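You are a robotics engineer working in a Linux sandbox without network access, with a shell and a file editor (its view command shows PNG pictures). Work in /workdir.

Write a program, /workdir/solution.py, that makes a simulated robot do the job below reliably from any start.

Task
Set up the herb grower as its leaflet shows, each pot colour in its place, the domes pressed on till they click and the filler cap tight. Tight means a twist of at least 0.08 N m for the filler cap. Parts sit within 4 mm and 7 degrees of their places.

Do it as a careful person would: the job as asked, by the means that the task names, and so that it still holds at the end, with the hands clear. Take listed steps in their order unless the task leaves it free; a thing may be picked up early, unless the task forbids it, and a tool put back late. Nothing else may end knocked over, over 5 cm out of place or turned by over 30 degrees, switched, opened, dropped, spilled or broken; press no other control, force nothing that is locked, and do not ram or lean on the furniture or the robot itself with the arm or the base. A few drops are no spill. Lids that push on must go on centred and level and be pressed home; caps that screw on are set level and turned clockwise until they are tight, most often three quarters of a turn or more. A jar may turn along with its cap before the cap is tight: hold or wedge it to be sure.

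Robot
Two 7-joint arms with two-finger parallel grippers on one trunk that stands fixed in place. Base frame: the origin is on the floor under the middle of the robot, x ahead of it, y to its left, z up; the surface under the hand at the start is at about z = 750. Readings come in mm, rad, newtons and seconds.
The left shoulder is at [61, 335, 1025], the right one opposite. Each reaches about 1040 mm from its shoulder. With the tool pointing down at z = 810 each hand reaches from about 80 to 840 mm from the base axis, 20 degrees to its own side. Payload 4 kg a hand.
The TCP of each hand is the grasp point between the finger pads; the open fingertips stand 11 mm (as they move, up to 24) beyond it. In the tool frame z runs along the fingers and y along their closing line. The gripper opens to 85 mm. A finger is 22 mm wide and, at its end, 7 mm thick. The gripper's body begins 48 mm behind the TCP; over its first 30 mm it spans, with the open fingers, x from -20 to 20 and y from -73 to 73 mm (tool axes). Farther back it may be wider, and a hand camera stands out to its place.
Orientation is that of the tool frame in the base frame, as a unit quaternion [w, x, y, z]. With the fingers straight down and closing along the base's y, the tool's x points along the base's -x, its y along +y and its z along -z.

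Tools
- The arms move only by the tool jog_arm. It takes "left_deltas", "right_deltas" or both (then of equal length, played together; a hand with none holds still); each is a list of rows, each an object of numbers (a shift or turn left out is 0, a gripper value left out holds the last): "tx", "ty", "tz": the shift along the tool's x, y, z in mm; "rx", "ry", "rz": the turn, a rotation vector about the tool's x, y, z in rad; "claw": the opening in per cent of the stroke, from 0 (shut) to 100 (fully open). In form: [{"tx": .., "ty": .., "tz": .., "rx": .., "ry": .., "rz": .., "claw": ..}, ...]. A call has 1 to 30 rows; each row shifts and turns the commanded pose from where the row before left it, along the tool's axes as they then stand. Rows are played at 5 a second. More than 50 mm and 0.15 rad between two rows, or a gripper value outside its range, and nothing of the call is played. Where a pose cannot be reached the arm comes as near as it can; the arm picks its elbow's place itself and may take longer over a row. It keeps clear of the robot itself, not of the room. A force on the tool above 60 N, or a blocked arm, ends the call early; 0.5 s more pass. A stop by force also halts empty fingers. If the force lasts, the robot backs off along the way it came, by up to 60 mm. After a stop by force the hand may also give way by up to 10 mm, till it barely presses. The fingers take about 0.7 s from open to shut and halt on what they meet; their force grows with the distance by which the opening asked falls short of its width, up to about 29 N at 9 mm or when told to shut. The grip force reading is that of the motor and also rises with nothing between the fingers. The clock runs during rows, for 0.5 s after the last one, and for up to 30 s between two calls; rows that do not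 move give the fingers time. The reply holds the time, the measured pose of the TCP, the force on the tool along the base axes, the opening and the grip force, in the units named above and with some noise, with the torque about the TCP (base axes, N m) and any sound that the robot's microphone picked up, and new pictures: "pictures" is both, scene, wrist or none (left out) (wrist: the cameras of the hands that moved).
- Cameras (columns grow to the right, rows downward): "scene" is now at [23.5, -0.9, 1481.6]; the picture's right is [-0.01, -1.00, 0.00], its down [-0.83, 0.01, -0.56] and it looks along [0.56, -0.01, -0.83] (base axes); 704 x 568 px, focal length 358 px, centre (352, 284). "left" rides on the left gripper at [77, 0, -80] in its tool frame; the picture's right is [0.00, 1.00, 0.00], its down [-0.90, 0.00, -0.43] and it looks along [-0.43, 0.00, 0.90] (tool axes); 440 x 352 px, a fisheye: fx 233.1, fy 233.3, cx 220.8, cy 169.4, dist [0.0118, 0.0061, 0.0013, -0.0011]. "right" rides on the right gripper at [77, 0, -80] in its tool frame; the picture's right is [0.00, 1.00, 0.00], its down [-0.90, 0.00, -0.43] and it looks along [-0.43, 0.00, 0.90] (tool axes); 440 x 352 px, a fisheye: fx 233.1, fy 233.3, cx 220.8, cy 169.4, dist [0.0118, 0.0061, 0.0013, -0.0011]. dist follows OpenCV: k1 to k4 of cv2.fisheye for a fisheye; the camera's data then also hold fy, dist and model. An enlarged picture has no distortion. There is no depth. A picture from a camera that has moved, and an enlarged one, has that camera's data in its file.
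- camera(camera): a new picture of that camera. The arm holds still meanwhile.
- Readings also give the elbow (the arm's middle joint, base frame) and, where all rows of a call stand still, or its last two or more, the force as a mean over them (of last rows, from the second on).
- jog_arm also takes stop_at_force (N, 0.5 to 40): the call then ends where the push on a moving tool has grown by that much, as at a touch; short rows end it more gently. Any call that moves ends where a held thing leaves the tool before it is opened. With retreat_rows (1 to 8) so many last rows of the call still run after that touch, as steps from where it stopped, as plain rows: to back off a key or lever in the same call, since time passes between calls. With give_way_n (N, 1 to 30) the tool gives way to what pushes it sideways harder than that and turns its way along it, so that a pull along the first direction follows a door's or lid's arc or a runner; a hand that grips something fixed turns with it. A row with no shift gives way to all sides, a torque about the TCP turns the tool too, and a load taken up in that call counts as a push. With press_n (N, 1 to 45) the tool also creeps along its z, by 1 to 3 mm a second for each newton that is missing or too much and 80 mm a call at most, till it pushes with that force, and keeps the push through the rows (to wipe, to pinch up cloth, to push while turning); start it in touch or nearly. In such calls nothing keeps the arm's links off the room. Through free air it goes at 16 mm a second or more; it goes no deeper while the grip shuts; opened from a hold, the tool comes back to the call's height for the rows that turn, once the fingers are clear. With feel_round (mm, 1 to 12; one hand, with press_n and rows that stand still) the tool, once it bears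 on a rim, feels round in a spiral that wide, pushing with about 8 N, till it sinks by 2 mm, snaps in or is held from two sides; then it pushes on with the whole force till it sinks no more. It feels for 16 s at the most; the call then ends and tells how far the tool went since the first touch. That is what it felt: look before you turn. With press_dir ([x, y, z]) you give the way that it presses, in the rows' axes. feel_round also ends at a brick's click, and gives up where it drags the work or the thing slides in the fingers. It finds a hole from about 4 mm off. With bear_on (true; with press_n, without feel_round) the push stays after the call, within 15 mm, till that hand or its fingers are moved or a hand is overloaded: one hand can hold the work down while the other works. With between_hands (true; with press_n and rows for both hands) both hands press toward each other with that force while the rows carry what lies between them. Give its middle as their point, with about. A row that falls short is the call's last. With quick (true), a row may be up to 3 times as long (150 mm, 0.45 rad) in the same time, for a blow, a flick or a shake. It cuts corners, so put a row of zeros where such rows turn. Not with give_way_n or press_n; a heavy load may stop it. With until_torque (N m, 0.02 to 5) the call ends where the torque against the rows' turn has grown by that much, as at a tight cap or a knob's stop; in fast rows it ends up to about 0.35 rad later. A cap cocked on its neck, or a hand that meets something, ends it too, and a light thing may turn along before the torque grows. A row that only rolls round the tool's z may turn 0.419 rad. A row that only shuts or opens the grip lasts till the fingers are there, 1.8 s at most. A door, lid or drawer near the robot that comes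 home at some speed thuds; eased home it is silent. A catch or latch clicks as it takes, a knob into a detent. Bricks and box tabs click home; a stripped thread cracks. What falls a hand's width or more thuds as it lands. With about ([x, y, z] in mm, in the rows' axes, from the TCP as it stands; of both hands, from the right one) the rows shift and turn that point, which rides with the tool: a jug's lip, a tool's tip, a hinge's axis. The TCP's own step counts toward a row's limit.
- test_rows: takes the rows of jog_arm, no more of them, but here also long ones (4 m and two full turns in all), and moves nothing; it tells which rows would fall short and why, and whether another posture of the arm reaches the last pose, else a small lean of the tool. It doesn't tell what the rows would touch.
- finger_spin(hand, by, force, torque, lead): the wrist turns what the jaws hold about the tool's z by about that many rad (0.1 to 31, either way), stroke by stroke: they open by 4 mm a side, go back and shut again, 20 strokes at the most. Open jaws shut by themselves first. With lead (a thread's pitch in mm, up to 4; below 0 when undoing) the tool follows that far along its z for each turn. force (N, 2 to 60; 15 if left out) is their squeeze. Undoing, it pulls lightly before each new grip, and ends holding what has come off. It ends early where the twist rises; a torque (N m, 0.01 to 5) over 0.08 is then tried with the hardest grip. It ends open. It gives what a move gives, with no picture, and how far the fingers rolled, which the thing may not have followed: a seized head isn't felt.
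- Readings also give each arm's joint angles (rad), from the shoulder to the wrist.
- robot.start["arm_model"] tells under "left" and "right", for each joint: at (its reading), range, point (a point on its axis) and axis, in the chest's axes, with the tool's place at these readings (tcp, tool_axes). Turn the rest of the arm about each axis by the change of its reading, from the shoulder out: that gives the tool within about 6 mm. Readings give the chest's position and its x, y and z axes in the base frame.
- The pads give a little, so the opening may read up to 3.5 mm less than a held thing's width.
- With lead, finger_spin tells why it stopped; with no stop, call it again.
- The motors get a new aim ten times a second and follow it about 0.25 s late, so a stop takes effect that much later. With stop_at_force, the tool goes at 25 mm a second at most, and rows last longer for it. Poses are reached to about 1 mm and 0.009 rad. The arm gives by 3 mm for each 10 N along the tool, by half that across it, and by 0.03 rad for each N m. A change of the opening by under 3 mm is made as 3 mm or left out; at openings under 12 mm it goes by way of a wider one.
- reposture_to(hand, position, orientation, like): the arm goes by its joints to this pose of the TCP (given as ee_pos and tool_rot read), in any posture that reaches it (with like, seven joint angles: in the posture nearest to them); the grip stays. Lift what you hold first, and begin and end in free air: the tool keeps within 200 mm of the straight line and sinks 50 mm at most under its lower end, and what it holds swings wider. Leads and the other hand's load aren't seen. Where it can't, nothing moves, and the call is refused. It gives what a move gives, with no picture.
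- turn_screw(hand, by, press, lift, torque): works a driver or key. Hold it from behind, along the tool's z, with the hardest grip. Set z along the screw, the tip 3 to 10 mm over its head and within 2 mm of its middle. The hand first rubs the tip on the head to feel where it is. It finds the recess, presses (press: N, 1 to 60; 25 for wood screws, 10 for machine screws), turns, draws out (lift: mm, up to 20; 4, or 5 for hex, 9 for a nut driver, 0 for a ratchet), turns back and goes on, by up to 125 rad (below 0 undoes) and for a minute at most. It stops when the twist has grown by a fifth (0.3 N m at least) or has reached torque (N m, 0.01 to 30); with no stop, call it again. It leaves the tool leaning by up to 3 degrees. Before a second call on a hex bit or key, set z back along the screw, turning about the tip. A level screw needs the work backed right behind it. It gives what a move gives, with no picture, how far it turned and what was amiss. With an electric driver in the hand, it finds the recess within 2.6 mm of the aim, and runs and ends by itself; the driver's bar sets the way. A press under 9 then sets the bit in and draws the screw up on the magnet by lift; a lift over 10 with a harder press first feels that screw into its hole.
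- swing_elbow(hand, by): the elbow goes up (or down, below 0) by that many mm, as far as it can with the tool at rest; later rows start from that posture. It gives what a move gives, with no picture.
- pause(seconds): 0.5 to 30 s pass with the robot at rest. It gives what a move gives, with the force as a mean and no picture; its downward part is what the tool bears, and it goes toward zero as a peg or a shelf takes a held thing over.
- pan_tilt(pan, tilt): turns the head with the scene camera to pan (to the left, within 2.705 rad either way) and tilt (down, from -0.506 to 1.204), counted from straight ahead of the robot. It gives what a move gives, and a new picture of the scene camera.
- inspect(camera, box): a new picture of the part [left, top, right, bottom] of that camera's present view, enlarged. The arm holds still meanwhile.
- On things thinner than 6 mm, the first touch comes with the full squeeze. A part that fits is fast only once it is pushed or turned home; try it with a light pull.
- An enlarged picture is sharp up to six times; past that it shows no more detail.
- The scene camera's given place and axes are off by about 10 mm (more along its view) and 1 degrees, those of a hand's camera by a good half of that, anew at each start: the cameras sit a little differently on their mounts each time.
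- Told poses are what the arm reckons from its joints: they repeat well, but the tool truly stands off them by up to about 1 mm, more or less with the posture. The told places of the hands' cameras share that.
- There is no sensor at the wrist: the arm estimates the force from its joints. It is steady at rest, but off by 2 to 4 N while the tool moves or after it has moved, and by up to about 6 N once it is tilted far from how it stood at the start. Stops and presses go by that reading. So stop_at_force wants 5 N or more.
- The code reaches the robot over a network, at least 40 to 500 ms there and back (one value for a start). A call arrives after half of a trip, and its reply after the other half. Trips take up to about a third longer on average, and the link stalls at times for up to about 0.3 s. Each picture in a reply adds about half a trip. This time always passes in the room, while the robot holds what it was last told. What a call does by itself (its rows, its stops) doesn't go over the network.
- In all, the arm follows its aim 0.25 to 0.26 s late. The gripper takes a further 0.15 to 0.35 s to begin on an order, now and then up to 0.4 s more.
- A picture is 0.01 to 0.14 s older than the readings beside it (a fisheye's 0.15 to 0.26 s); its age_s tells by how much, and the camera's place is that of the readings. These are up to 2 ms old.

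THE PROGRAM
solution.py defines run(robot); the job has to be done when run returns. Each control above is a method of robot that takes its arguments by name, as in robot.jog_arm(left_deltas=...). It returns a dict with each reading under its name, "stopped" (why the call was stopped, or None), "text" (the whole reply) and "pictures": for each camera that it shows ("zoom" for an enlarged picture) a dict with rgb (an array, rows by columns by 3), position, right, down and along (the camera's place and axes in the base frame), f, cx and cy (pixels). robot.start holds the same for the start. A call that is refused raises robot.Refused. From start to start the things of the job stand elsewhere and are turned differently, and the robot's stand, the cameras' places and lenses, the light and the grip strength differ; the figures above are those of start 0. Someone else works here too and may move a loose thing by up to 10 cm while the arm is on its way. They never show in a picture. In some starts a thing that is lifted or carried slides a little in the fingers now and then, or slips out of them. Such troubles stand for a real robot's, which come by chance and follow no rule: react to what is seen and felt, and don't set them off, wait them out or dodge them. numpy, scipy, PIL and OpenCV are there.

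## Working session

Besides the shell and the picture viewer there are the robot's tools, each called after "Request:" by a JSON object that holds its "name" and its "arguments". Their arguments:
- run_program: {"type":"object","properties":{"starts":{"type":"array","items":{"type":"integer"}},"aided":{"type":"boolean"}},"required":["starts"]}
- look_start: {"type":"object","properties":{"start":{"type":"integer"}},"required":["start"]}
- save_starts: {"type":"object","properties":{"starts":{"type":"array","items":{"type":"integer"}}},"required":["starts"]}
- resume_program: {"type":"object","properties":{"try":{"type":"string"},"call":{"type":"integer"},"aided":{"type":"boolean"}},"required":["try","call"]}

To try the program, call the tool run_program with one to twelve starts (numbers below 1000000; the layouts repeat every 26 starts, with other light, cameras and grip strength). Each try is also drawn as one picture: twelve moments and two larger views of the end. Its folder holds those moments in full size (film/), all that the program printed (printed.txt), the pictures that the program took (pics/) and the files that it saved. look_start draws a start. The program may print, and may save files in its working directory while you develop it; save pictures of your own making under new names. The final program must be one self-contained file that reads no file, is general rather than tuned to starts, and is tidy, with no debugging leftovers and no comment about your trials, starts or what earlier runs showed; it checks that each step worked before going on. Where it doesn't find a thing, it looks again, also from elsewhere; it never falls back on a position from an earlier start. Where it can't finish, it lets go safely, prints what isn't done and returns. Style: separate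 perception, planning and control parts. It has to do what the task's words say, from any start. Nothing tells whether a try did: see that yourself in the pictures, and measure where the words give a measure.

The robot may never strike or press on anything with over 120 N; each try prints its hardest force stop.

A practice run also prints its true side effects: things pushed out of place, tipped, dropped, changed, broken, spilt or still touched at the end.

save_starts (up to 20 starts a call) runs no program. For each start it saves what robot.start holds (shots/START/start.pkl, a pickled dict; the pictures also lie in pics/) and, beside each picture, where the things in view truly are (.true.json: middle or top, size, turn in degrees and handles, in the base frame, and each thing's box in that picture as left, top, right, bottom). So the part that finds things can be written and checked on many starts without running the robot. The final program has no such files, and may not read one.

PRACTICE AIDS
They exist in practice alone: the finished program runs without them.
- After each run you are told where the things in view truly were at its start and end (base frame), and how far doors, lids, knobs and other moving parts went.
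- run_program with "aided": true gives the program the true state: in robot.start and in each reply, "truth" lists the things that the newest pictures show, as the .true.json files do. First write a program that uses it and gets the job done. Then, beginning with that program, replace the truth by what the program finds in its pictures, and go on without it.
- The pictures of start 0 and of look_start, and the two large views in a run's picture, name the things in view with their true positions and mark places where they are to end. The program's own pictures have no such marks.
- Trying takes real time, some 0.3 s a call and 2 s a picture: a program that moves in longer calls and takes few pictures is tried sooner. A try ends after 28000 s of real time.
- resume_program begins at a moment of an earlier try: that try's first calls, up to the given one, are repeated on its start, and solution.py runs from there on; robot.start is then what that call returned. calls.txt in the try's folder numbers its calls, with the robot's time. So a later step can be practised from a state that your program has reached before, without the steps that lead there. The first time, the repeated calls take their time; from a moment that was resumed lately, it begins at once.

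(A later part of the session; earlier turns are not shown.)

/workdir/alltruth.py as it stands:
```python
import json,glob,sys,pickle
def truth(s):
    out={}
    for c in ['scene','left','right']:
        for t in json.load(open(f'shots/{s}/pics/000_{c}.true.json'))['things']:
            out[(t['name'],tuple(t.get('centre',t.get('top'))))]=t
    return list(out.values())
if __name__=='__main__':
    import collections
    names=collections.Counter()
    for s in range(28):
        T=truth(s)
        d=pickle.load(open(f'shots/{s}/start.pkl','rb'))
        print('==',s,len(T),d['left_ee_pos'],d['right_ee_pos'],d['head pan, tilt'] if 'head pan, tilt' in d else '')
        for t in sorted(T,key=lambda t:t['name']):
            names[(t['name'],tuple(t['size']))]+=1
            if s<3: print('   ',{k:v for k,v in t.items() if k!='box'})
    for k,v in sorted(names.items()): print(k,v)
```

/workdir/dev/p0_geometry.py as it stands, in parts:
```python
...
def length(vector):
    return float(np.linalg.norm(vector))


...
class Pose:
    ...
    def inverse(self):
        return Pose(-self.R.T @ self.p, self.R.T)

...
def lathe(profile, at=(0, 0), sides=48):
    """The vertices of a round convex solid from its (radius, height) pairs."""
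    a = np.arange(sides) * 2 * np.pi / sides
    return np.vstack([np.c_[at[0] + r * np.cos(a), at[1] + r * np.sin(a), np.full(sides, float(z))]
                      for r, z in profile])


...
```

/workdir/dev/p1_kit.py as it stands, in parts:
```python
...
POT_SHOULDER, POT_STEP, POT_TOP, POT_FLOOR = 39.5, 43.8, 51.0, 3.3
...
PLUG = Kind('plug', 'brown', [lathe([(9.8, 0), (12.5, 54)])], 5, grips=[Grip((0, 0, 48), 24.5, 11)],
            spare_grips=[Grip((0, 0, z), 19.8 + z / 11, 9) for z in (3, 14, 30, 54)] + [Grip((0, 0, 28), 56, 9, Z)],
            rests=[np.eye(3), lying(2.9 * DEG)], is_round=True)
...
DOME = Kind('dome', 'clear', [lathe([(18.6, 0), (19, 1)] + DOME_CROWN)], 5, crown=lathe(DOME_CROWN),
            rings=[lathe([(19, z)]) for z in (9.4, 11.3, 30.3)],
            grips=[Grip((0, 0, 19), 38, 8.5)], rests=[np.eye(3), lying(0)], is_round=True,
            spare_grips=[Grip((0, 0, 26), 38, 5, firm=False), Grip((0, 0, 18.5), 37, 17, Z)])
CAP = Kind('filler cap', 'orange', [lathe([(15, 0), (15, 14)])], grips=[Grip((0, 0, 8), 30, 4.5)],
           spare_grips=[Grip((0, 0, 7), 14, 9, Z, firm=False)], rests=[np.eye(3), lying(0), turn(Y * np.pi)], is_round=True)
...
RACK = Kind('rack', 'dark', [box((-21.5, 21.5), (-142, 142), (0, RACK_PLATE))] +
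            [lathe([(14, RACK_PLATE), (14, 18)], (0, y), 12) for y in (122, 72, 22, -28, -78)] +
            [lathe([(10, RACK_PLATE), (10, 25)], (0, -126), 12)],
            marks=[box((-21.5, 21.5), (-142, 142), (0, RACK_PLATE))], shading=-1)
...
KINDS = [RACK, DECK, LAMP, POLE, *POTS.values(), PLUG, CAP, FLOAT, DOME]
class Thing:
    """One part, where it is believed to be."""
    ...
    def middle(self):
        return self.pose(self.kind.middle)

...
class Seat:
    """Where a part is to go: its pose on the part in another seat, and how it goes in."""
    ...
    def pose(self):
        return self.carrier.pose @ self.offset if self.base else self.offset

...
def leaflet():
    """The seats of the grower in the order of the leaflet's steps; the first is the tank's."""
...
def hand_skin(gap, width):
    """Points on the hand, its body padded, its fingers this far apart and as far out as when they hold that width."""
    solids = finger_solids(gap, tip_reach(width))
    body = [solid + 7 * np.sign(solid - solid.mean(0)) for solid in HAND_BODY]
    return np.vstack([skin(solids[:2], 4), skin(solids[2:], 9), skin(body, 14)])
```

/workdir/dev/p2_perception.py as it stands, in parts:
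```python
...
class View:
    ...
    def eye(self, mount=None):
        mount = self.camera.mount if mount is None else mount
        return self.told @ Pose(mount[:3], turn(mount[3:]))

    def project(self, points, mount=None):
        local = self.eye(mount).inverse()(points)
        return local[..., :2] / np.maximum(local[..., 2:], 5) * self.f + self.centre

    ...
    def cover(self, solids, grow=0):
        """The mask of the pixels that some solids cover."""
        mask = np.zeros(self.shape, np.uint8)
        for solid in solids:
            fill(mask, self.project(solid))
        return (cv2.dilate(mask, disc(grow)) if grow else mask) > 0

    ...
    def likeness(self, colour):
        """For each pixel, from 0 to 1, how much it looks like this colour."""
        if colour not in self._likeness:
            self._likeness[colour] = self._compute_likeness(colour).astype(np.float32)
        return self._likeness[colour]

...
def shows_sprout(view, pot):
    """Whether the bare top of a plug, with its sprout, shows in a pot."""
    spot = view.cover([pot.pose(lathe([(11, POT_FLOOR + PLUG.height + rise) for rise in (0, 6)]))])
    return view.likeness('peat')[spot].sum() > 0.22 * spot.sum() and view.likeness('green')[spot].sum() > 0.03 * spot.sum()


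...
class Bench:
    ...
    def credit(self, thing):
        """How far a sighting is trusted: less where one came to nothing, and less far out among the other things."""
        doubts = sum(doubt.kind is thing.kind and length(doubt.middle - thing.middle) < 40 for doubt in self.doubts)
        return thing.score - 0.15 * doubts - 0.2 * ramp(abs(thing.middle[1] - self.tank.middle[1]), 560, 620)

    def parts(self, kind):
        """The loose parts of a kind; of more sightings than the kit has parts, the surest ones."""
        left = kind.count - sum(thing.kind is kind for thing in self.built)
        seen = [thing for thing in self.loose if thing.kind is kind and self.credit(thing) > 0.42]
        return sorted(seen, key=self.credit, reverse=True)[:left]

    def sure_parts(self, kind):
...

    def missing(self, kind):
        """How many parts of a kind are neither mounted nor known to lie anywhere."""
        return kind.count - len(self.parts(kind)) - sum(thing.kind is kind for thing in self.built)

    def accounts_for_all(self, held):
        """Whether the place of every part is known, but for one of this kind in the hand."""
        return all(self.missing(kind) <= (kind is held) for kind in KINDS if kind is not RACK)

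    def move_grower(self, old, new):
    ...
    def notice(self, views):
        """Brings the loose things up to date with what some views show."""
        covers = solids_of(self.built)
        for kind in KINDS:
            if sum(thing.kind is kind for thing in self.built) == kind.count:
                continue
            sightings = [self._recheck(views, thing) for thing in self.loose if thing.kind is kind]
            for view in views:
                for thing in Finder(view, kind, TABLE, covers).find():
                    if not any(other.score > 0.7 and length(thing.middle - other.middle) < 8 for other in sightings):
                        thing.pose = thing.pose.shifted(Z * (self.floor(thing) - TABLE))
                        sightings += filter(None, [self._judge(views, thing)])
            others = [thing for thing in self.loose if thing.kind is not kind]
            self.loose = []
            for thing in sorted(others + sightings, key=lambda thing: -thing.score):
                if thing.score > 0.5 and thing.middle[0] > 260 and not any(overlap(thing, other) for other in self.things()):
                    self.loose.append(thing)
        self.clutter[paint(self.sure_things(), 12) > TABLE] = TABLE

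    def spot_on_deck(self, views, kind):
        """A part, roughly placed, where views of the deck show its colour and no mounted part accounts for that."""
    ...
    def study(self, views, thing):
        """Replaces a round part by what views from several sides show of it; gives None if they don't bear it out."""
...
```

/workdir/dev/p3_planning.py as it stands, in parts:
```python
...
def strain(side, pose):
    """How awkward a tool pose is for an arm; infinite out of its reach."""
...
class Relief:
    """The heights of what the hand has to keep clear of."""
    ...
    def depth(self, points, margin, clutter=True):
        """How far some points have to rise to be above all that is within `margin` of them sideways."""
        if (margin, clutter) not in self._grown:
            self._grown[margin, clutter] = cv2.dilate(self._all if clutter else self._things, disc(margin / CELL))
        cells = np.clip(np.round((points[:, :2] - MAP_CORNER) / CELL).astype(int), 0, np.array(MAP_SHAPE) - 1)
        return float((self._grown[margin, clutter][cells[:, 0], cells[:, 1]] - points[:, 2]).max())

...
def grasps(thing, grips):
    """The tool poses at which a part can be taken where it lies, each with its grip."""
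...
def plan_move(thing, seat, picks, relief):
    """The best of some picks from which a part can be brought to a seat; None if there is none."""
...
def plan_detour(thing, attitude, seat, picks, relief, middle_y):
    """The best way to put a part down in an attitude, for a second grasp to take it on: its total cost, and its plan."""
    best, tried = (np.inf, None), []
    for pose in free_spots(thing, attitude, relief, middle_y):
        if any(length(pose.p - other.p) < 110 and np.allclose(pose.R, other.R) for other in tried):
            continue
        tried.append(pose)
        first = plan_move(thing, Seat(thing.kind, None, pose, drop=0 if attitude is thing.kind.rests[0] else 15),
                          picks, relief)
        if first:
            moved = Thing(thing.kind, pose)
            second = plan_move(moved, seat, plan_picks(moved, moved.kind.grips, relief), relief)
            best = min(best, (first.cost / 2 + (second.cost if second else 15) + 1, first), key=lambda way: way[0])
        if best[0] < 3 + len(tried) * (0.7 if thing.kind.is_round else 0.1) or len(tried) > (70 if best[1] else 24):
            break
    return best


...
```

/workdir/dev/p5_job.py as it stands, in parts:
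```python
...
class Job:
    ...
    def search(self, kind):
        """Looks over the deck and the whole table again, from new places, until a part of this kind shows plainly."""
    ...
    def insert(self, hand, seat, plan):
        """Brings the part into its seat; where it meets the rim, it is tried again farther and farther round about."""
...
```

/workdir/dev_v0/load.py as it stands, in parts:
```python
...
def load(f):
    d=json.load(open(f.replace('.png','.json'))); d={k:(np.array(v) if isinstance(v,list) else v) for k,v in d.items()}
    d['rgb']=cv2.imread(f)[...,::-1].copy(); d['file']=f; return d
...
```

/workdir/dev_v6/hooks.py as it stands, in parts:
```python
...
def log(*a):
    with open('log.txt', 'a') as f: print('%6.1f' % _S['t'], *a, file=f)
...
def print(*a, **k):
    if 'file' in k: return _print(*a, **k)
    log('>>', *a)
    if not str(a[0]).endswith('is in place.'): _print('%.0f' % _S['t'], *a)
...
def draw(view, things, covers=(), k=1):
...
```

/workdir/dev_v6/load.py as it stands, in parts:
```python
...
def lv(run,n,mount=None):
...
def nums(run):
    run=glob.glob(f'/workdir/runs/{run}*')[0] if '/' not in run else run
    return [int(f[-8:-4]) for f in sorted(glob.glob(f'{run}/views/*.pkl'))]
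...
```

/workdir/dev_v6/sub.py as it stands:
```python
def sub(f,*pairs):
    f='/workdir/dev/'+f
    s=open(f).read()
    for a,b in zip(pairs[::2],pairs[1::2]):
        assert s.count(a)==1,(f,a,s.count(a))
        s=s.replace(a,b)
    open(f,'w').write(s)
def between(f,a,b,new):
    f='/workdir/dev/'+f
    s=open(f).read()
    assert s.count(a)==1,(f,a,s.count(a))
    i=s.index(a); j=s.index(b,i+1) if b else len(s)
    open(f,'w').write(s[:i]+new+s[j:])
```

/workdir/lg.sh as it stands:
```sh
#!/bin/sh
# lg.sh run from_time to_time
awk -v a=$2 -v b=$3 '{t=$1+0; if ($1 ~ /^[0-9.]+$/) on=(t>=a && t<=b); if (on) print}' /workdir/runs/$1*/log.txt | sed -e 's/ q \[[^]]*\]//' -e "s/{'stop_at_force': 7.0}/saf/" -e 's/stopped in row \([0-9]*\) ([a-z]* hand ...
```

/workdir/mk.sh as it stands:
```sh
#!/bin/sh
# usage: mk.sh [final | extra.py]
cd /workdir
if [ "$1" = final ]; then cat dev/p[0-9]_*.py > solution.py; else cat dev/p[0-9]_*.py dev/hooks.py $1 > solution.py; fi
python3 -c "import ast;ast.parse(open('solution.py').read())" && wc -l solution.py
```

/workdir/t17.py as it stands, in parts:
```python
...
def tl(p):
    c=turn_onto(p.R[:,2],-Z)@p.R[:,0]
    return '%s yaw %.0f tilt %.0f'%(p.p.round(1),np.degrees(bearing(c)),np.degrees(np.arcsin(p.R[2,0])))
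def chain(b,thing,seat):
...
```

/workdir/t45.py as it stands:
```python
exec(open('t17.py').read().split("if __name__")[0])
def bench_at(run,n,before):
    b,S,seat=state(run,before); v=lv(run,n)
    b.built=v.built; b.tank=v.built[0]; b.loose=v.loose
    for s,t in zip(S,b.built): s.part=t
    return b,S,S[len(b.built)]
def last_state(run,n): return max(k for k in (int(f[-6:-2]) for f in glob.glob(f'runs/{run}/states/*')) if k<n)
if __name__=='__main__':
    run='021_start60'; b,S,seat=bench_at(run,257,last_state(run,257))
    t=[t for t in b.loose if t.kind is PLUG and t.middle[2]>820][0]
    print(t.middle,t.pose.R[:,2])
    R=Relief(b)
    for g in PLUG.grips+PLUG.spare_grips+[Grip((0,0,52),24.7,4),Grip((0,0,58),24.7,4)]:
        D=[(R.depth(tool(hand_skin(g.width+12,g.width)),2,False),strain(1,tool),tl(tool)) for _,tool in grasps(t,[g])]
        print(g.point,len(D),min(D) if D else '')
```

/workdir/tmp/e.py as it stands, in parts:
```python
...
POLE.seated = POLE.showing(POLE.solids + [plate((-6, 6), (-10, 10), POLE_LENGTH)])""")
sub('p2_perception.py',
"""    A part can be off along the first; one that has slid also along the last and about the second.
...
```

```bash
cd /workdir; cat > t49.py <<'EOF'
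exec(open('t45.py').read().split("if __name__=='__main__':\n    run")[0])
run='021_start60'; b,S,seat=bench_at(run,257,last_state(run,257))
t=[t for t in b.loose if t.kind is PLUG and t.middle[2]>820][0]
print('plug on deck',t.middle,t.pose.R[:,2]); chain(b,t,seat)
# dome on deck
run='021_start59'; N=[n for n in nums(run) if 412<=n<=432]; print(N)
b,S,seat=bench_at(run,418,last_state(run,418))
V=[lv(run,n) for n in N]
for v in V: print(v.n, v.eye().p.round(), round(v.table_scale,2))
EOF
python3 t49.py; ./lg.sh 021_start59 0 2000 200 | grep -n -A40 '#41[0-2] ' | cut -c1-220 | head -60
```

```text
plug on deck [503.61 -48.74 835.13] [-0.6   0.8   0.05]
  4.3s cost 4.9 side -1 grip [ 0.  0. 54.] gap 51 pick [481.2 -18.5 851.3] yaw 127 tilt -50 -> STOP [423.7 -44.8 815.4] yaw 105 tilt 37 tilt 0
  1.4s cost 1.4 side -1 grip [ 0.  0. 48.] gap 50 pick [420.  -31.  810.9] yaw 60 tilt 0 -> seat [599.6 -66.2 848.7] yaw 45 tilt 0 tilt 0
[418, 421, 424, 427, 430]
418 [ 562.  -13. 1001.] 1.59
421 [ 540.   48. 1017.] 1.65
424 [ 542.  -32. 1016.] 1.65
427 [ 559.  -59. 1015.] 1.61
430 [ 583. -120. 1052.] 1.16
495: 617.3 #410 r 10 {'stop_at_force': 7} [ 315.4 -370.7 785.3] yaw -15 tilt -25 F [-0.3, -0.8, -0.7] g 64.0 
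496: 619.2 #411 r 1 [ 315.4 -370.7 785.5] yaw -15 tilt -25 F [-0.3, -0.8, -0.1] g 34.3 
497- 619.2 FORCED DROP of dome at [-49. -2. 148.]
498- 624.9 #413 r 25 [516.8 7.8 900.4] yaw -51 tilt -24 F [-0.4, -2.1, -1.8] g 50.4 
499- 626.5 #414 r 1 [516.8 7.8 899.4] yaw -51 tilt -24 F [0.2, -2.2, -1.0] g 0.0 
500- 626.5 >> Looking again: the dome left the fingers.
501- 627.6 #415 r 3 [516.4 7.8 940.2] yaw -51 tilt -24 F [1.6, -1.4, -1.0] g 0.0 
502- 629.5 #417 r 6 [528.1 59.9 918.3] yaw -60 tilt -0 F [-0.1, -1.0, -2.3] g 85.3 
503- 629.5 fit 418 pot deck q 0.92 moved [-0.1 1.7 0. ] [ 0. -0. 0.] true-err [0.4 0.6 0.1] tilt 0 yaw -90.0
504- 629.5 fit 418 dome q 0.64 moved [ 2.5 -7.4 -5.7] [ 0.7 0.4 -0. ] 
505- 634.2 #420 r 19 [515.8 20.3 908. ] yaw 60 tilt 25 F [1.0, -0.8, -1.0] g 85.3 
506- 634.2 fit 421 pot deck q 0.71 moved [ 0.2 -0.7 0. ] [ 0. -0. -0.] true-err [ 0.6 -0.1 0.1] tilt 0 yaw -90.0
507- 634.2 fit 421 dome q 0.65 moved [-0.2 -1.6 2.8] [-0.3 0.9 0. ] 
508- 635.9 #423 r 4 [516.6 -59.6 907.9] yaw 60 tilt 25 F [-0.6, 0.0, -0.6] g 85.3 
509- 635.9 fit 424 pot deck q 0.93 moved [ 0.3 -0.9 0. ] [-0. -0. 0.1] true-err [ 0.9 -1. 0.1] tilt 0 yaw -90.0
510- 635.9 fit 424 dome q 1.00 moved [ 0.3 0.4 -9.8] [-0.1 -0.2 0. ] 
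511- 639.0 #426 r 11 [556.2 -69.2 900.7] yaw 120 tilt 40 F [-0.3, -1.8, -1.3] g 85.3 
512- 639.0 fit 427 pot deck q 0.94 moved [ 0.3 0. -0. ] [-0. -0. -0.1] true-err [ 1.2 -1. 0.1] tilt 0 yaw -90.0
513- 639.0 fit 427 dome q 0.81 moved [ 0.2 0.1 -10. ] [-0.4 -0.4 -0. ] 
514- 645.6 #429 r 28 [549.7 -47.8 968.5] yaw -60 tilt 0 F [0.3, 0.5, -2.1] g 85.3 
515- 645.6 notice [430] 0.3s dome [370.1 -50. 769. ] tilt 90 0.59
516- 645.6 plan dome [ 751.5 -475.4 768.5] 0.8s cost 1.9 side -1 pick [ 749.3 -475.4 784.7] yaw 0 tilt 10 gap 64 drop 0.0 -> seat [533.7 48. 863.1] yaw 75 tilt 10
517- 650.4 #432 r 14 [ 734.9 -467.7 849.9] yaw -30 tilt 12 F [1.4, 0.3, -2.1] g 85.3 
518- 650.4 notice [433] 0.3s dome [ 751.3 -475.7 768.5] 0.93; filler cap [ 652.1 -447.1 757. ] 0.72
519- 650.4 fit 433 dome q 0.94 moved [ 0. -0. -0.] [ 0. 0. -0.] 
520- 650.4 plan dome [ 751.3 -475.7 768.5] 0.7s cost 1.9 side -1 pick [ 749.1 -475.7 784.7] yaw 0 tilt 10 gap 64 drop 0.0 -> seat [533.7 48. 863.1] yaw 75 tilt 10
521- 653.8 #435 r 7 [ 750. -476.4 825.2] yaw 0 tilt 10 F [-1.1, 0.0, -0.6] g 64.5 
522- 653.8 fit 436 dome q 1.00 moved [0.8 0.2 0. ] [-0. -0. 0.] 
523- 656.7 #437 r 11 {'stop_at_force': 7} [ 749. -475.5 784.1] yaw 0 tilt 10 F [0.5, -0.8, -0.2] g 64.5 
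524- 658.1 #438 r 1 [ 749.2 -474.5 784.7] yaw 0 tilt 10 F [1.1, -1.1, -1.6] g 34.3 
525- 664.9 #440 r 30 [529.3 32.8 906.6] yaw 74 tilt 10 F [0.3, -1.5, -0.6] g 34.3 
526- 665.6 #441 r 1 [529.4 32.7 906.7] yaw 74 tilt 10 F [0.3, -1.5, -0.5] g 34.3 
527- 665.6 fit 442 dome q 0.91 moved [ 0.8 -0.1 -0. ] [ 0.1 -0.1 -0. ] 
528- 665.6 fit 442 dome q 0.94 moved [0.6 0.1 0.8] [ 0.6 -0.2 -0. ] 
529- 665.6 fit 442 yellow pot q 0.87 moved [0. 0. 0.] [-0. -0. -0.] true-err [-0.2 -0.9 0.1] tilt 0 yaw 167.0
530- 665.6 fit 442 yellow pot q 0.97 moved [0.2 0.1 1.3] [-0. -0. 0.] true-err [ 0. -0.8 1.3] tilt 0 yaw 167.0
531- 667.5 #443 r 4 [532. 46.4 885.7] yaw 75 tilt 10 F [-0.7, 0.1, -0.1] g 37.2 
532- 669.3 #444 r 6 {'stop_at_force': 7} [531.6 46.7 875.3] yaw 75 tilt 10 F [0.5, -0.4, -0.1] g 37.7 
533- 671.0 #445 r 5 {'stop_at_force': 7} [531.7 47.1 863.9] yaw 75 tilt 10 F [0.6, 0.4, -0.5] g 37.7 TOUCH5 
534- 672.6 #446 r 5 {'press_n': 12} [531.7 47.8 863. ] yaw 75 tilt 10 F [-1.4, -2.7, 12.1] g 37.7 
535- 674.2 #447 r 5 {'press_n': 28} [532.1 48.1 862. ] yaw 75 tilt 10 F [-3.6, -5.9, 27.1] g 37.7 {'heard': 'snap'} 
536- 675.3 #448 r 3 [532. 47.9 862.1] yaw 75 tilt 10 F [-0.9, -3.0, 15.9] g 37.7 
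```

```bash
cd /workdir; cat t46.py; cat t47.py; cat t48.py
```

```text
exec(open('dev/load.py').read())
import re,multiprocessing as mp
def do(run):
    out=[]
    txt=open(run+'/log.txt').read().split('\n')
    for a,l in zip(txt,txt[1:]):
        m=re.search(r'fit (\d+) (plug|dome) q ([\d.]+)',l)
        if not m or 'pot deck' not in a or ' '+m[1]+' ' not in a: continue
        v=lv(run,int(m[1])); seats=leaflet()
        for s,t in zip(seats,v.built): s.part=t
        best=min((s for s in seats[7:12]),key=lambda s:length(v.project(s.pose(PLUG.middle)+Z*22)-np.array(v.shape[::-1])/2))
        pot=best.carrier
        spot=v.cover([pot.pose(lathe([(10, POT_FLOOR + PLUG.height)]))]); big=v.cover([pot.pose(lathe([(11, POT_FLOOR + PLUG.height),(11, POT_FLOOR + PLUG.height+7)]))])
        out.append((run[5:],v.n,m[2],float(m[3]),pot.kind.name,v.likeness('peat')[spot].mean(),v.likeness('green')[big].sum()/spot.sum()))
    return out
if __name__=='__main__':
    runs=[r for r in sorted(glob.glob('runs/019_*')+glob.glob('runs/021_*')) if r[-2:] not in ('57','61')]
    with mp.Pool(2) as p: O=sum(p.map(do,runs),[])
    for k in ('plug','dome'):
        for c in ('green','yellow','purple'):
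            A=[o for o in O if o[2]==k and o[4].startswith(c)]
            for i,nm in ((3,'q'),(5,'peat'),(6,'green')):
                s=sorted(A,key=lambda o:o[i]); print(k,c,nm,len(A),np.round([o[i] for o in s[:6]],2),np.round(np.median([o[i] for o in s]),2),np.round([o[i] for o in s[-5:]],2))
    print([o for o in O if o[0].endswith('63') and o[1]==248])
exec(open('dev/load.py').read())
import re,multiprocessing as mp
FLIP=Pose().moved(np.r_[0,0,0,Y*np.pi],CAP.middle)
def do(run):
    out=[]
    for l in open(run+'/log.txt'):
        m=re.search(r'notice \[(\d+)\].*filler cap \[([^\]]*)\]',l)
        if not m: continue
        v=lv(run,int(m[1])); c=np.array(m[2].split(),float)
        if v.scale(c)<1.2: continue
        pose=Pose(c-CAP.middle)@FLIP; qs=[]
        for r in (11,11.5):
            ring=lathe([(r,0)]); k=CAP.showing(holes=[(ring,ring)])
            qs.append(fit([v],Thing(k,pose),(0.5,0.5,0.5,0,0,0),1.5)[1])
        like=v.colour[...,0]; inner=v.cover([pose(lathe([(10,0)]))]); rim=v.cover([pose(lathe([(14,0)]))])&~v.cover([pose(lathe([(12.3,0)]))])
        out.append((run[5:],v.n,round(v.scale(c),1),*np.round(qs,2),round(float(like[inner].mean()-like[rim].mean()),2)))
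    return out
if __name__=='__main__':
    runs=[r for r in sorted(glob.glob('runs/019_*')+glob.glob('runs/021_*')) if r[-2:] not in ('57','61')]
    with mp.Pool(2) as p: O=sum(p.map(do,runs),[])
    for o in O: print(*o,end=' | ')
    print()
    ys=[]
    for d in range(26):
        T=sum((json.load(open(f)) if isinstance(json.load(open(f)),list) else json.load(open(f)).get('things',[]) for f in glob.glob(f'shots/{d}/pics/*scene.true.json')),[])
        if d==0: print(T[:2])
import glob,re,numpy as np
from alltruth import truth
ty={}
for f in glob.glob('runs/0[12]*/log.txt'):
    m=re.search(r'calibrated on \d+ tank \[\s*(\S+)\s+(\S+)',open(f).read())
    if m: ty[int(f.split('start')[1].split('/')[0])%26]=(float(m[1]),float(m[2]))
P=[]
for s in list(range(26))+list(range(500,560)):
    if s%26 in ty: P+=[(t['centre'][0]-ty[s%26][0],t['centre'][1]-ty[s%26][1],t['centre'][0]) for t in truth(s) if 'centre' in t]
P=np.array(P); print(len(ty),P.min(0),P.max(0)); print(sorted(set((round(a/5)*5,round(b/5)*5) for a,b in ty.values())))
```

```bash
cd /workdir; cat > t50.py <<'EOF'
exec(open('t45.py').read().split("if __name__=='__main__':\n    run")[0])
run='021_start59'
b,S,seat=bench_at(run,418,last_state(run,418))
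V=[lv(run,n) for n in (418,421,427)]
t=b.spot_on_deck(V,DOME); print('spot',t and t.middle)
if t:
    r=b.study(V,t); print('study',r and (r.middle,r.pose.R[:,2],r.score))
    if r:
        chain(b,Thing(r.kind,r.pose),seat)
    ims=[draw(v,[(r or t,M)],b.built) for v in V]
    cv2.imwrite('tmp/a.png',np.hstack([cv2.resize(i,(480,480)) for i in ims]))
for run,ns in (('021_start62',(633,636,639)),):
    b,S,seat=bench_at(run,ns[0],last_state(run,ns[0]))
    V=[lv(run,n) for n in ns]
    t=[t for t in b.loose if t.kind is CAP]; print([(x.middle,x.score) for x in t])
    b.notice(V[:1]); t=[t for t in b.loose if t.kind is CAP]; print([(x.middle,x.pose.R[:,2],x.score) for x in t])
    r=b.study(V,t[0]); print('study',r and (r.middle,r.pose.R[:,2],r.score)); chain(b,r,seat)
run='021_start55'; b,S,seat=bench_at(run,644,last_state(run,644)); v=lv(run,644)
b.notice([v]); print([(x.middle,x.pose.R[:,2],x.score) for x in b.loose if x.kind is CAP]); print([n for n in nums(run) if 630<n<670])
EOF
python3 t50.py
```

```text
spot [509.51   6.09 849.06]
study (array([510.77,   6.24, 842.56]), array([0., 0., 1.]), np.float64(0.926247912720426))
  0.5s cost 3.1 side -1 grip [ 0.  0. 19.] gap 64 pick [504.4   6.2 859.7] yaw 0 tilt 30 -> seat [532.1  43.9 864. ] yaw 77 tilt 30 tilt 0
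[(array([ 541.03, -148.19,  757.  ]), 1.0)]
[(array([ 540.68, -148.74,  757.  ]), array([ 0.01, -0.  , -1.  ]), np.float64(0.7946559528925765))]
study (array([ 541.13, -148.57,  758.96]), array([ 0.03,  0.02, -1.  ]), np.float64(0.7485651862071732))
  21.8s cost 2.7 side -1 grip [0. 0. 8.] gap 56 pick [ 545.  -155.3  779. ] yaw -60 tilt -35 -> STOP [ 499.6 -169.6  772.7] yaw 87 tilt 55 tilt 90
  30.8s cost 0.8 side -1 grip [0. 0. 7.] gap 40 pick [ 506.  -149.5  780.3] yaw 10 tilt 0 -> STOP [ 505.2 -146.5  780.3] yaw 40 tilt -0 tilt 90
  25.4s cost 0.7 side -1 grip [0. 0. 7.] gap 40 pick [ 505.2 -146.5  780.3] yaw 40 tilt 0 -> STOP [ 505.2 -146.5  780.3] yaw 40 tilt -0 tilt 90
  25.5s cost 0.7 side -1 grip [0. 0. 7.] gap 40 pick [ 505.2 -146.5  780.3] yaw 40 tilt 0 -> STOP [ 505.2 -146.5  780.3] yaw 40 tilt -0 tilt 90
[(array([ 541.82, -172.63,  765.  ]), array([-0.46,  0.89,  0.  ]), np.float64(0.5990987898790796))]
[632, 635, 638, 641, 644, 647, 653, 656, 659, 662, 668]
```

```bash
cd /workdir; cat > t51.py <<'EOF'
exec(open('dev/load.py').read())
import re,multiprocessing as mp
def do(run):
    out=[]
    txt=open(run+'/log.txt').read().split('\n')
    for a,l in zip(txt,txt[1:]):
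        m=re.search(r'fit (\d+) (plug|dome) q ([\d.]+)',l)
        if not m or 'pot deck' not in a or ' '+m[1]+' ' not in a: continue
        v=lv(run,int(m[1])); seats=leaflet()
        for s,t in zip(seats,v.built): s.part=t
        best=min((s for s in seats[7:12]),key=lambda s:length(v.project(s.pose(PLUG.middle)+Z*22)-np.array(v.shape[::-1])/2))
        pot=best.carrier
        spot = v.cover([pot.pose(lathe([(11, POT_FLOOR + PLUG.height + rise) for rise in (0, 6)]))])
        out.append((run[5:],v.n,m[2],float(m[3]),pot.kind.name,round(float(v.likeness('peat')[spot].mean()),2),round(float(v.likeness('green')[spot].mean()),3),shows_sprout(v,pot)))
    return out
if __name__=='__main__':
    runs=[r for r in sorted(glob.glob('runs/019_*')+glob.glob('runs/021_*')) if r[-2:] not in ('57','61')]
    with mp.Pool(2) as p: O=sum(p.map(do,runs),[])
    print(len(O))
    for o in O:
        if o[-1]!=(o[2]=='plug'): print(o)
    for k in ('plug','dome'):
        A=[o for o in O if o[2]==k]
        for i in (5,6): s=sorted(o[i] for o in A); print(k,i,s[:10],s[-10:])
EOF
python3 t51.py
```

```text
254
('019_start41', 378, 'dome', 0.71, 'purple pot', 0.68, 0.104, np.True_)
('019_start41', 381, 'dome', 0.44, 'purple pot', 0.64, 0.102, np.True_)
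('021_start52', 297, 'dome', 0.88, 'purple pot', 0.74, 0.108, np.True_)
('021_start52', 300, 'dome', 0.52, 'purple pot', 0.72, 0.102, np.True_)
('021_start52', 303, 'dome', 0.22, 'yellow pot', 0.67, 0.108, np.True_)
('021_start52', 307, 'dome', 0.54, 'yellow pot', 0.76, 0.107, np.True_)
('021_start53', 244, 'plug', 0.41, 'yellow pot', 0.26, 0.0, np.False_)
('021_start53', 247, 'plug', 0.42, 'yellow pot', 0.26, 0.0, np.False_)
('021_start53', 250, 'plug', 0.44, 'green pot', 0.0, 0.87, np.False_)
('021_start53', 253, 'plug', 0.45, 'green pot', 0.0, 0.922, np.False_)
('021_start53', 286, 'plug', 0.53, 'yellow pot', 0.22, 0.0, np.False_)
('021_start53', 289, 'plug', 0.44, 'yellow pot', 0.06, 0.0, np.False_)
('021_start53', 361, 'dome', 0.5, 'green pot', 0.69, 0.172, np.True_)
('021_start53', 364, 'dome', 0.32, 'green pot', 0.65, 0.188, np.True_)
('021_start54', 225, 'plug', 0.32, 'purple pot', 0.0, 0.0, np.False_)
('021_start54', 228, 'plug', 0.45, 'purple pot', 0.0, 0.0, np.False_)
('021_start54', 231, 'plug', 0.41, 'yellow pot', 0.26, 0.0, np.False_)
('021_start54', 234, 'plug', 0.43, 'yellow pot', 0.07, 0.0, np.False_)
('021_start54', 425, 'dome', 0.2, 'green pot', 0.7, 0.159, np.True_)
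('021_start54', 428, 'dome', 0.6, 'green pot', 0.77, 0.109, np.True_)
('021_start55', 320, 'dome', 0.18, 'purple pot', 0.62, 0.093, np.True_)
('021_start55', 323, 'dome', 0.52, 'purple pot', 0.76, 0.107, np.True_)
('021_start55', 326, 'dome', 1.0, 'yellow pot', 0.79, 0.11, np.True_)
('021_start55', 329, 'dome', 1.0, 'yellow pot', 0.77, 0.108, np.True_)
('021_start56', 238, 'plug', 0.41, 'yellow pot', 0.09, 0.0, np.False_)
('021_start56', 241, 'plug', 0.37, 'yellow pot', 0.25, 0.0, np.False_)
('021_start56', 482, 'dome', 1.0, 'green pot', 0.79, 0.108, np.True_)
('021_start56', 485, 'dome', 1.0, 'green pot', 0.76, 0.106, np.True_)
('021_start58', 285, 'dome', 0.96, 'green pot', 0.72, 0.131, np.True_)
('021_start58', 288, 'dome', 0.69, 'green pot', 0.79, 0.104, np.True_)
('021_start58', 291, 'dome', 1.0, 'yellow pot', 0.81, 0.105, np.True_)
('021_start58', 295, 'dome', 0.64, 'yellow pot', 0.63, 0.103, np.True_)
('021_start59', 268, 'plug', 0.37, 'purple pot', 0.0, 0.0, np.False_)
('021_start59', 271, 'plug', 0.51, 'purple pot', 0.0, 0.0, np.False_)
('021_start59', 418, 'dome', 0.64, 'yellow pot', 0.76, 0.097, np.True_)
('021_start59', 421, 'dome', 0.65, 'yellow pot', 0.77, 0.106, np.True_)
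('021_start59', 424, 'dome', 1.0, 'green pot', 0.77, 0.107, np.True_)
('021_start59', 427, 'dome', 0.81, 'green pot', 0.73, 0.118, np.True_)
('021_start60', 222, 'plug', 0.39, 'yellow pot', 0.1, 0.0, np.False_)
('021_start60', 225, 'plug', 0.47, 'yellow pot', 0.41, 0.0, np.False_)
('021_start60', 228, 'plug', 0.29, 'green pot', 0.0, 0.522, np.False_)
('021_start60', 231, 'plug', 0.57, 'green pot', 0.0, 0.802, np.False_)
('021_start62', 287, 'dome', 0.76, 'yellow pot', 0.78, 0.1, np.True_)
('021_start62', 290, 'dome', 0.4, 'yellow pot', 0.74, 0.103, np.True_)
('021_start63', 248, 'plug', 0.63, 'yellow pot', 0.45, 0.0, np.False_)
plug 5 [0.0, 0.0, 0.0, 0.0, 0.0, 0.0, 0.0, 0.0, 0.06, 0.07] [0.8, 0.8, 0.81, 0.81, 0.81, 0.81, 0.81, 0.81, 0.82, 0.83]
plug 6 [0.0, 0.0, 0.0, 0.0, 0.0, 0.0, 0.0, 0.0, 0.0, 0.0] [0.222, 0.226, 0.226, 0.227, 0.229, 0.255, 0.522, 0.802, 0.87, 0.922]
dome 5 [0.0, 0.0, 0.0, 0.0, 0.0, 0.0, 0.0, 0.0, 0.0, 0.0] [0.76, 0.77, 0.77, 0.77, 0.77, 0.78, 0.79, 0.79, 0.79, 0.81]
dome 6 [0.0, 0.0, 0.0, 0.0, 0.0, 0.0, 0.0, 0.0, 0.0, 0.0] [0.108, 0.108, 0.108, 0.109, 0.11, 0.118, 0.131, 0.159, 0.172, 0.188]
```

```bash
cd /workdir; python3 - <<'EOF'
import sys; sys.path.insert(0,'dev')
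from sub import *
sub('p3_planning.py', """        first = plan_move(thing, Seat(thing.kind, None, pose, drop=0 if attitude is thing.kind.rests[0] else 15),
                          picks, relief)
""", """        first = plan_move(thing, Seat(thing.kind, None, pose, drop=drop), picks, relief)
""", """    best, tried = (np.inf, None), []
    for pose in free_spots""", """    best, tried = (np.inf, None), []
    drop = 0 if attitude is thing.kind.rests[0] and thing.kind is not CAP else 15
    for pose in free_spots""")
sub('p2_perception.py', '''    def missing(self, kind):
        """How many parts of a kind are neither mounted nor known to lie anywhere."""
        return kind.count - len(self.parts(kind)) - sum(thing.kind is kind for thing in self.built)

    def accounts_for_all(self, held):
        """Whether the place of every part is known, but for one of this kind in the hand."""
        return all(self.missing(kind) <= (kind is held) for kind in KINDS if kind is not RACK)
''', '''    def accounts_for_all(self, held):
        """Whether the place of every part is known, but for one of this kind in the hand."""
        return all(self.left(kind) - len(self.parts(kind)) <= (kind is held) for kind in KINDS if kind is not RACK)
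''', '''    def parts(self, kind):
        """The loose parts of a kind; of more sightings than the kit has parts, the surest ones."""
        left = kind.count - sum(thing.kind is kind for thing in self.built)
        seen = [thing for thing in self.loose if thing.kind is kind and self.credit(thing) > 0.42]
        return sorted(seen, key=self.credit, reverse=True)[:left]
''', '''    def left(self, kind):
        """How many parts of a kind are not yet mounted."""
        return kind.count - sum(thing.kind is kind for thing in self.built)

    def parts(self, kind):
        """The loose parts of a kind; of more sightings than the kit has parts, the surest ones."""
        seen = [thing for thing in self.loose if thing.kind is kind and self.credit(thing) > 0.42]
        return sorted(seen, key=self.credit, reverse=True)[:self.left(kind)]
''', '''        for kind in KINDS:
            if sum(thing.kind is kind for thing in self.built) == kind.count:
                continue
            sightings''', '''        for kind in filter(self.left, KINDS):
            sightings''')
EOF
cat > t50.py <<'EOF'
exec(open('t45.py').read().split("if __name__=='__main__':\n    run")[0])
for run,ns in (('021_start62',(633,636,639)),):
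    b,S,seat=bench_at(run,ns[0],last_state(run,ns[0]))
    V=[lv(run,n) for n in ns]
    b.notice(V[:1]); t=[t for t in b.loose if t.kind is CAP]; print([(x.middle,x.pose.R[:,2],x.score) for x in t])
    r=b.study(V,t[0]); print('study',r and (r.middle,r.pose.R[:,2],r.score)); chain(b,r,seat)
run='021_start55'; b,S,seat=bench_at(run,644,last_state(run,644)); v=lv(run,644)
b.notice([v]); t=[x for x in b.loose if x.kind is CAP][0]; chain(b,t,seat)
EOF
python3 t50.py
```

```text
[(array([ 540.68, -148.74,  757.  ]), array([ 0.01, -0.  , -1.  ]), np.float64(0.7946559528925765))]
study (array([ 541.13, -148.57,  758.96]), array([ 0.03,  0.02, -1.  ]), np.float64(0.7485651862071732))
  21.4s cost 2.7 side -1 grip [0. 0. 8.] gap 56 pick [ 545.  -155.3  779. ] yaw -60 tilt -35 -> STOP [ 499.6 -169.6  772.7] yaw 87 tilt 55 tilt 90
  2.0s cost 3.0 side -1 grip [0. 0. 8.] gap 56 pick [ 500.  -140.8  786.1] yaw 90 tilt -35 -> STOP [ 505.5 -169.9  765.7] yaw 105 tilt 55 tilt 0
  1.4s cost 1.5 side -1 grip [0. 0. 8.] gap 56 pick [ 500.  -149.5  777. ] yaw 45 tilt 0 -> seat [622.1 -84.9 853.1] yaw 45 tilt 0 tilt 0
NONE 0.2s
```

```bash
cd /workdir; cat > t50.py <<'EOF'
exec(open('t45.py').read().split("if __name__=='__main__':\n    run")[0])
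run='021_start55'; b,S,seat=bench_at(run,644,last_state(run,644)); v=lv(run,644)
b.notice([v]); t=[x for x in b.loose if x.kind is CAP][0]
print(b.tank.pose.inverse()(t.middle), b.tank.pose.R.T@t.pose.R[:,2])
V=[lv(run,n) for n in (647,653,656)]
cv2.imwrite('tmp/a.png',np.hstack([cv2.resize(draw(w,[(t,M)],b.built),(480,480)) for w in [v]+V[:2]]))
R=Relief(b)
for g in CAP.grips+CAP.spare_grips:
    D=[(R.depth(tool(hand_skin(g.width+12,g.width)),2,False),strain(-1,tool),tl(tool)) for _,tool in grasps(t,[g])]
    print(g.point,len(D),min(D) if D else '')
EOF
python3 t50.py
```

```text
[ -22.2  -130.88   15.08] [-0.46  0.89  0.  ]
[0. 0. 8.] 50 (62.01391056040552, 0.1274551006378729, '[ 543.5 -175.8  786.3] yaw -63 tilt -20')
[0. 0. 7.] 450 (67.07579700597125, inf, '[ 534.5 -176.9  781.9] yaw -143 tilt -10')
```

View /workdir/tmp/a.png

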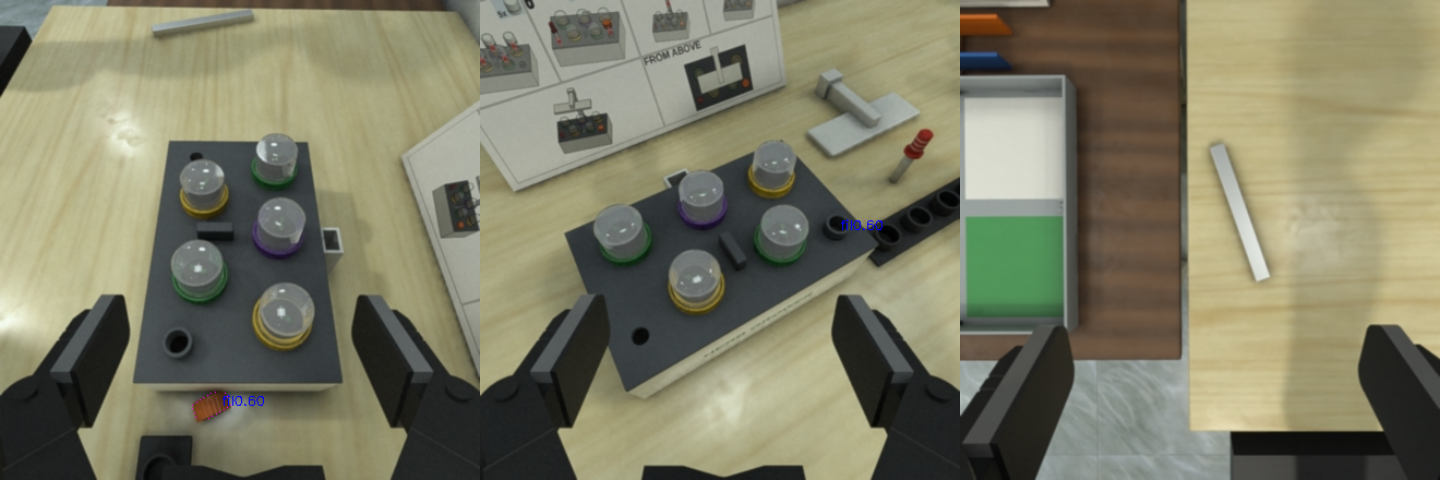

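```bash
cd /workdir; ./mk.sh; grep -c "FORCED" solution.py; rm -rf dev_v7; cp -r dev dev_v7
```

```text
2338 solution.py
0
```

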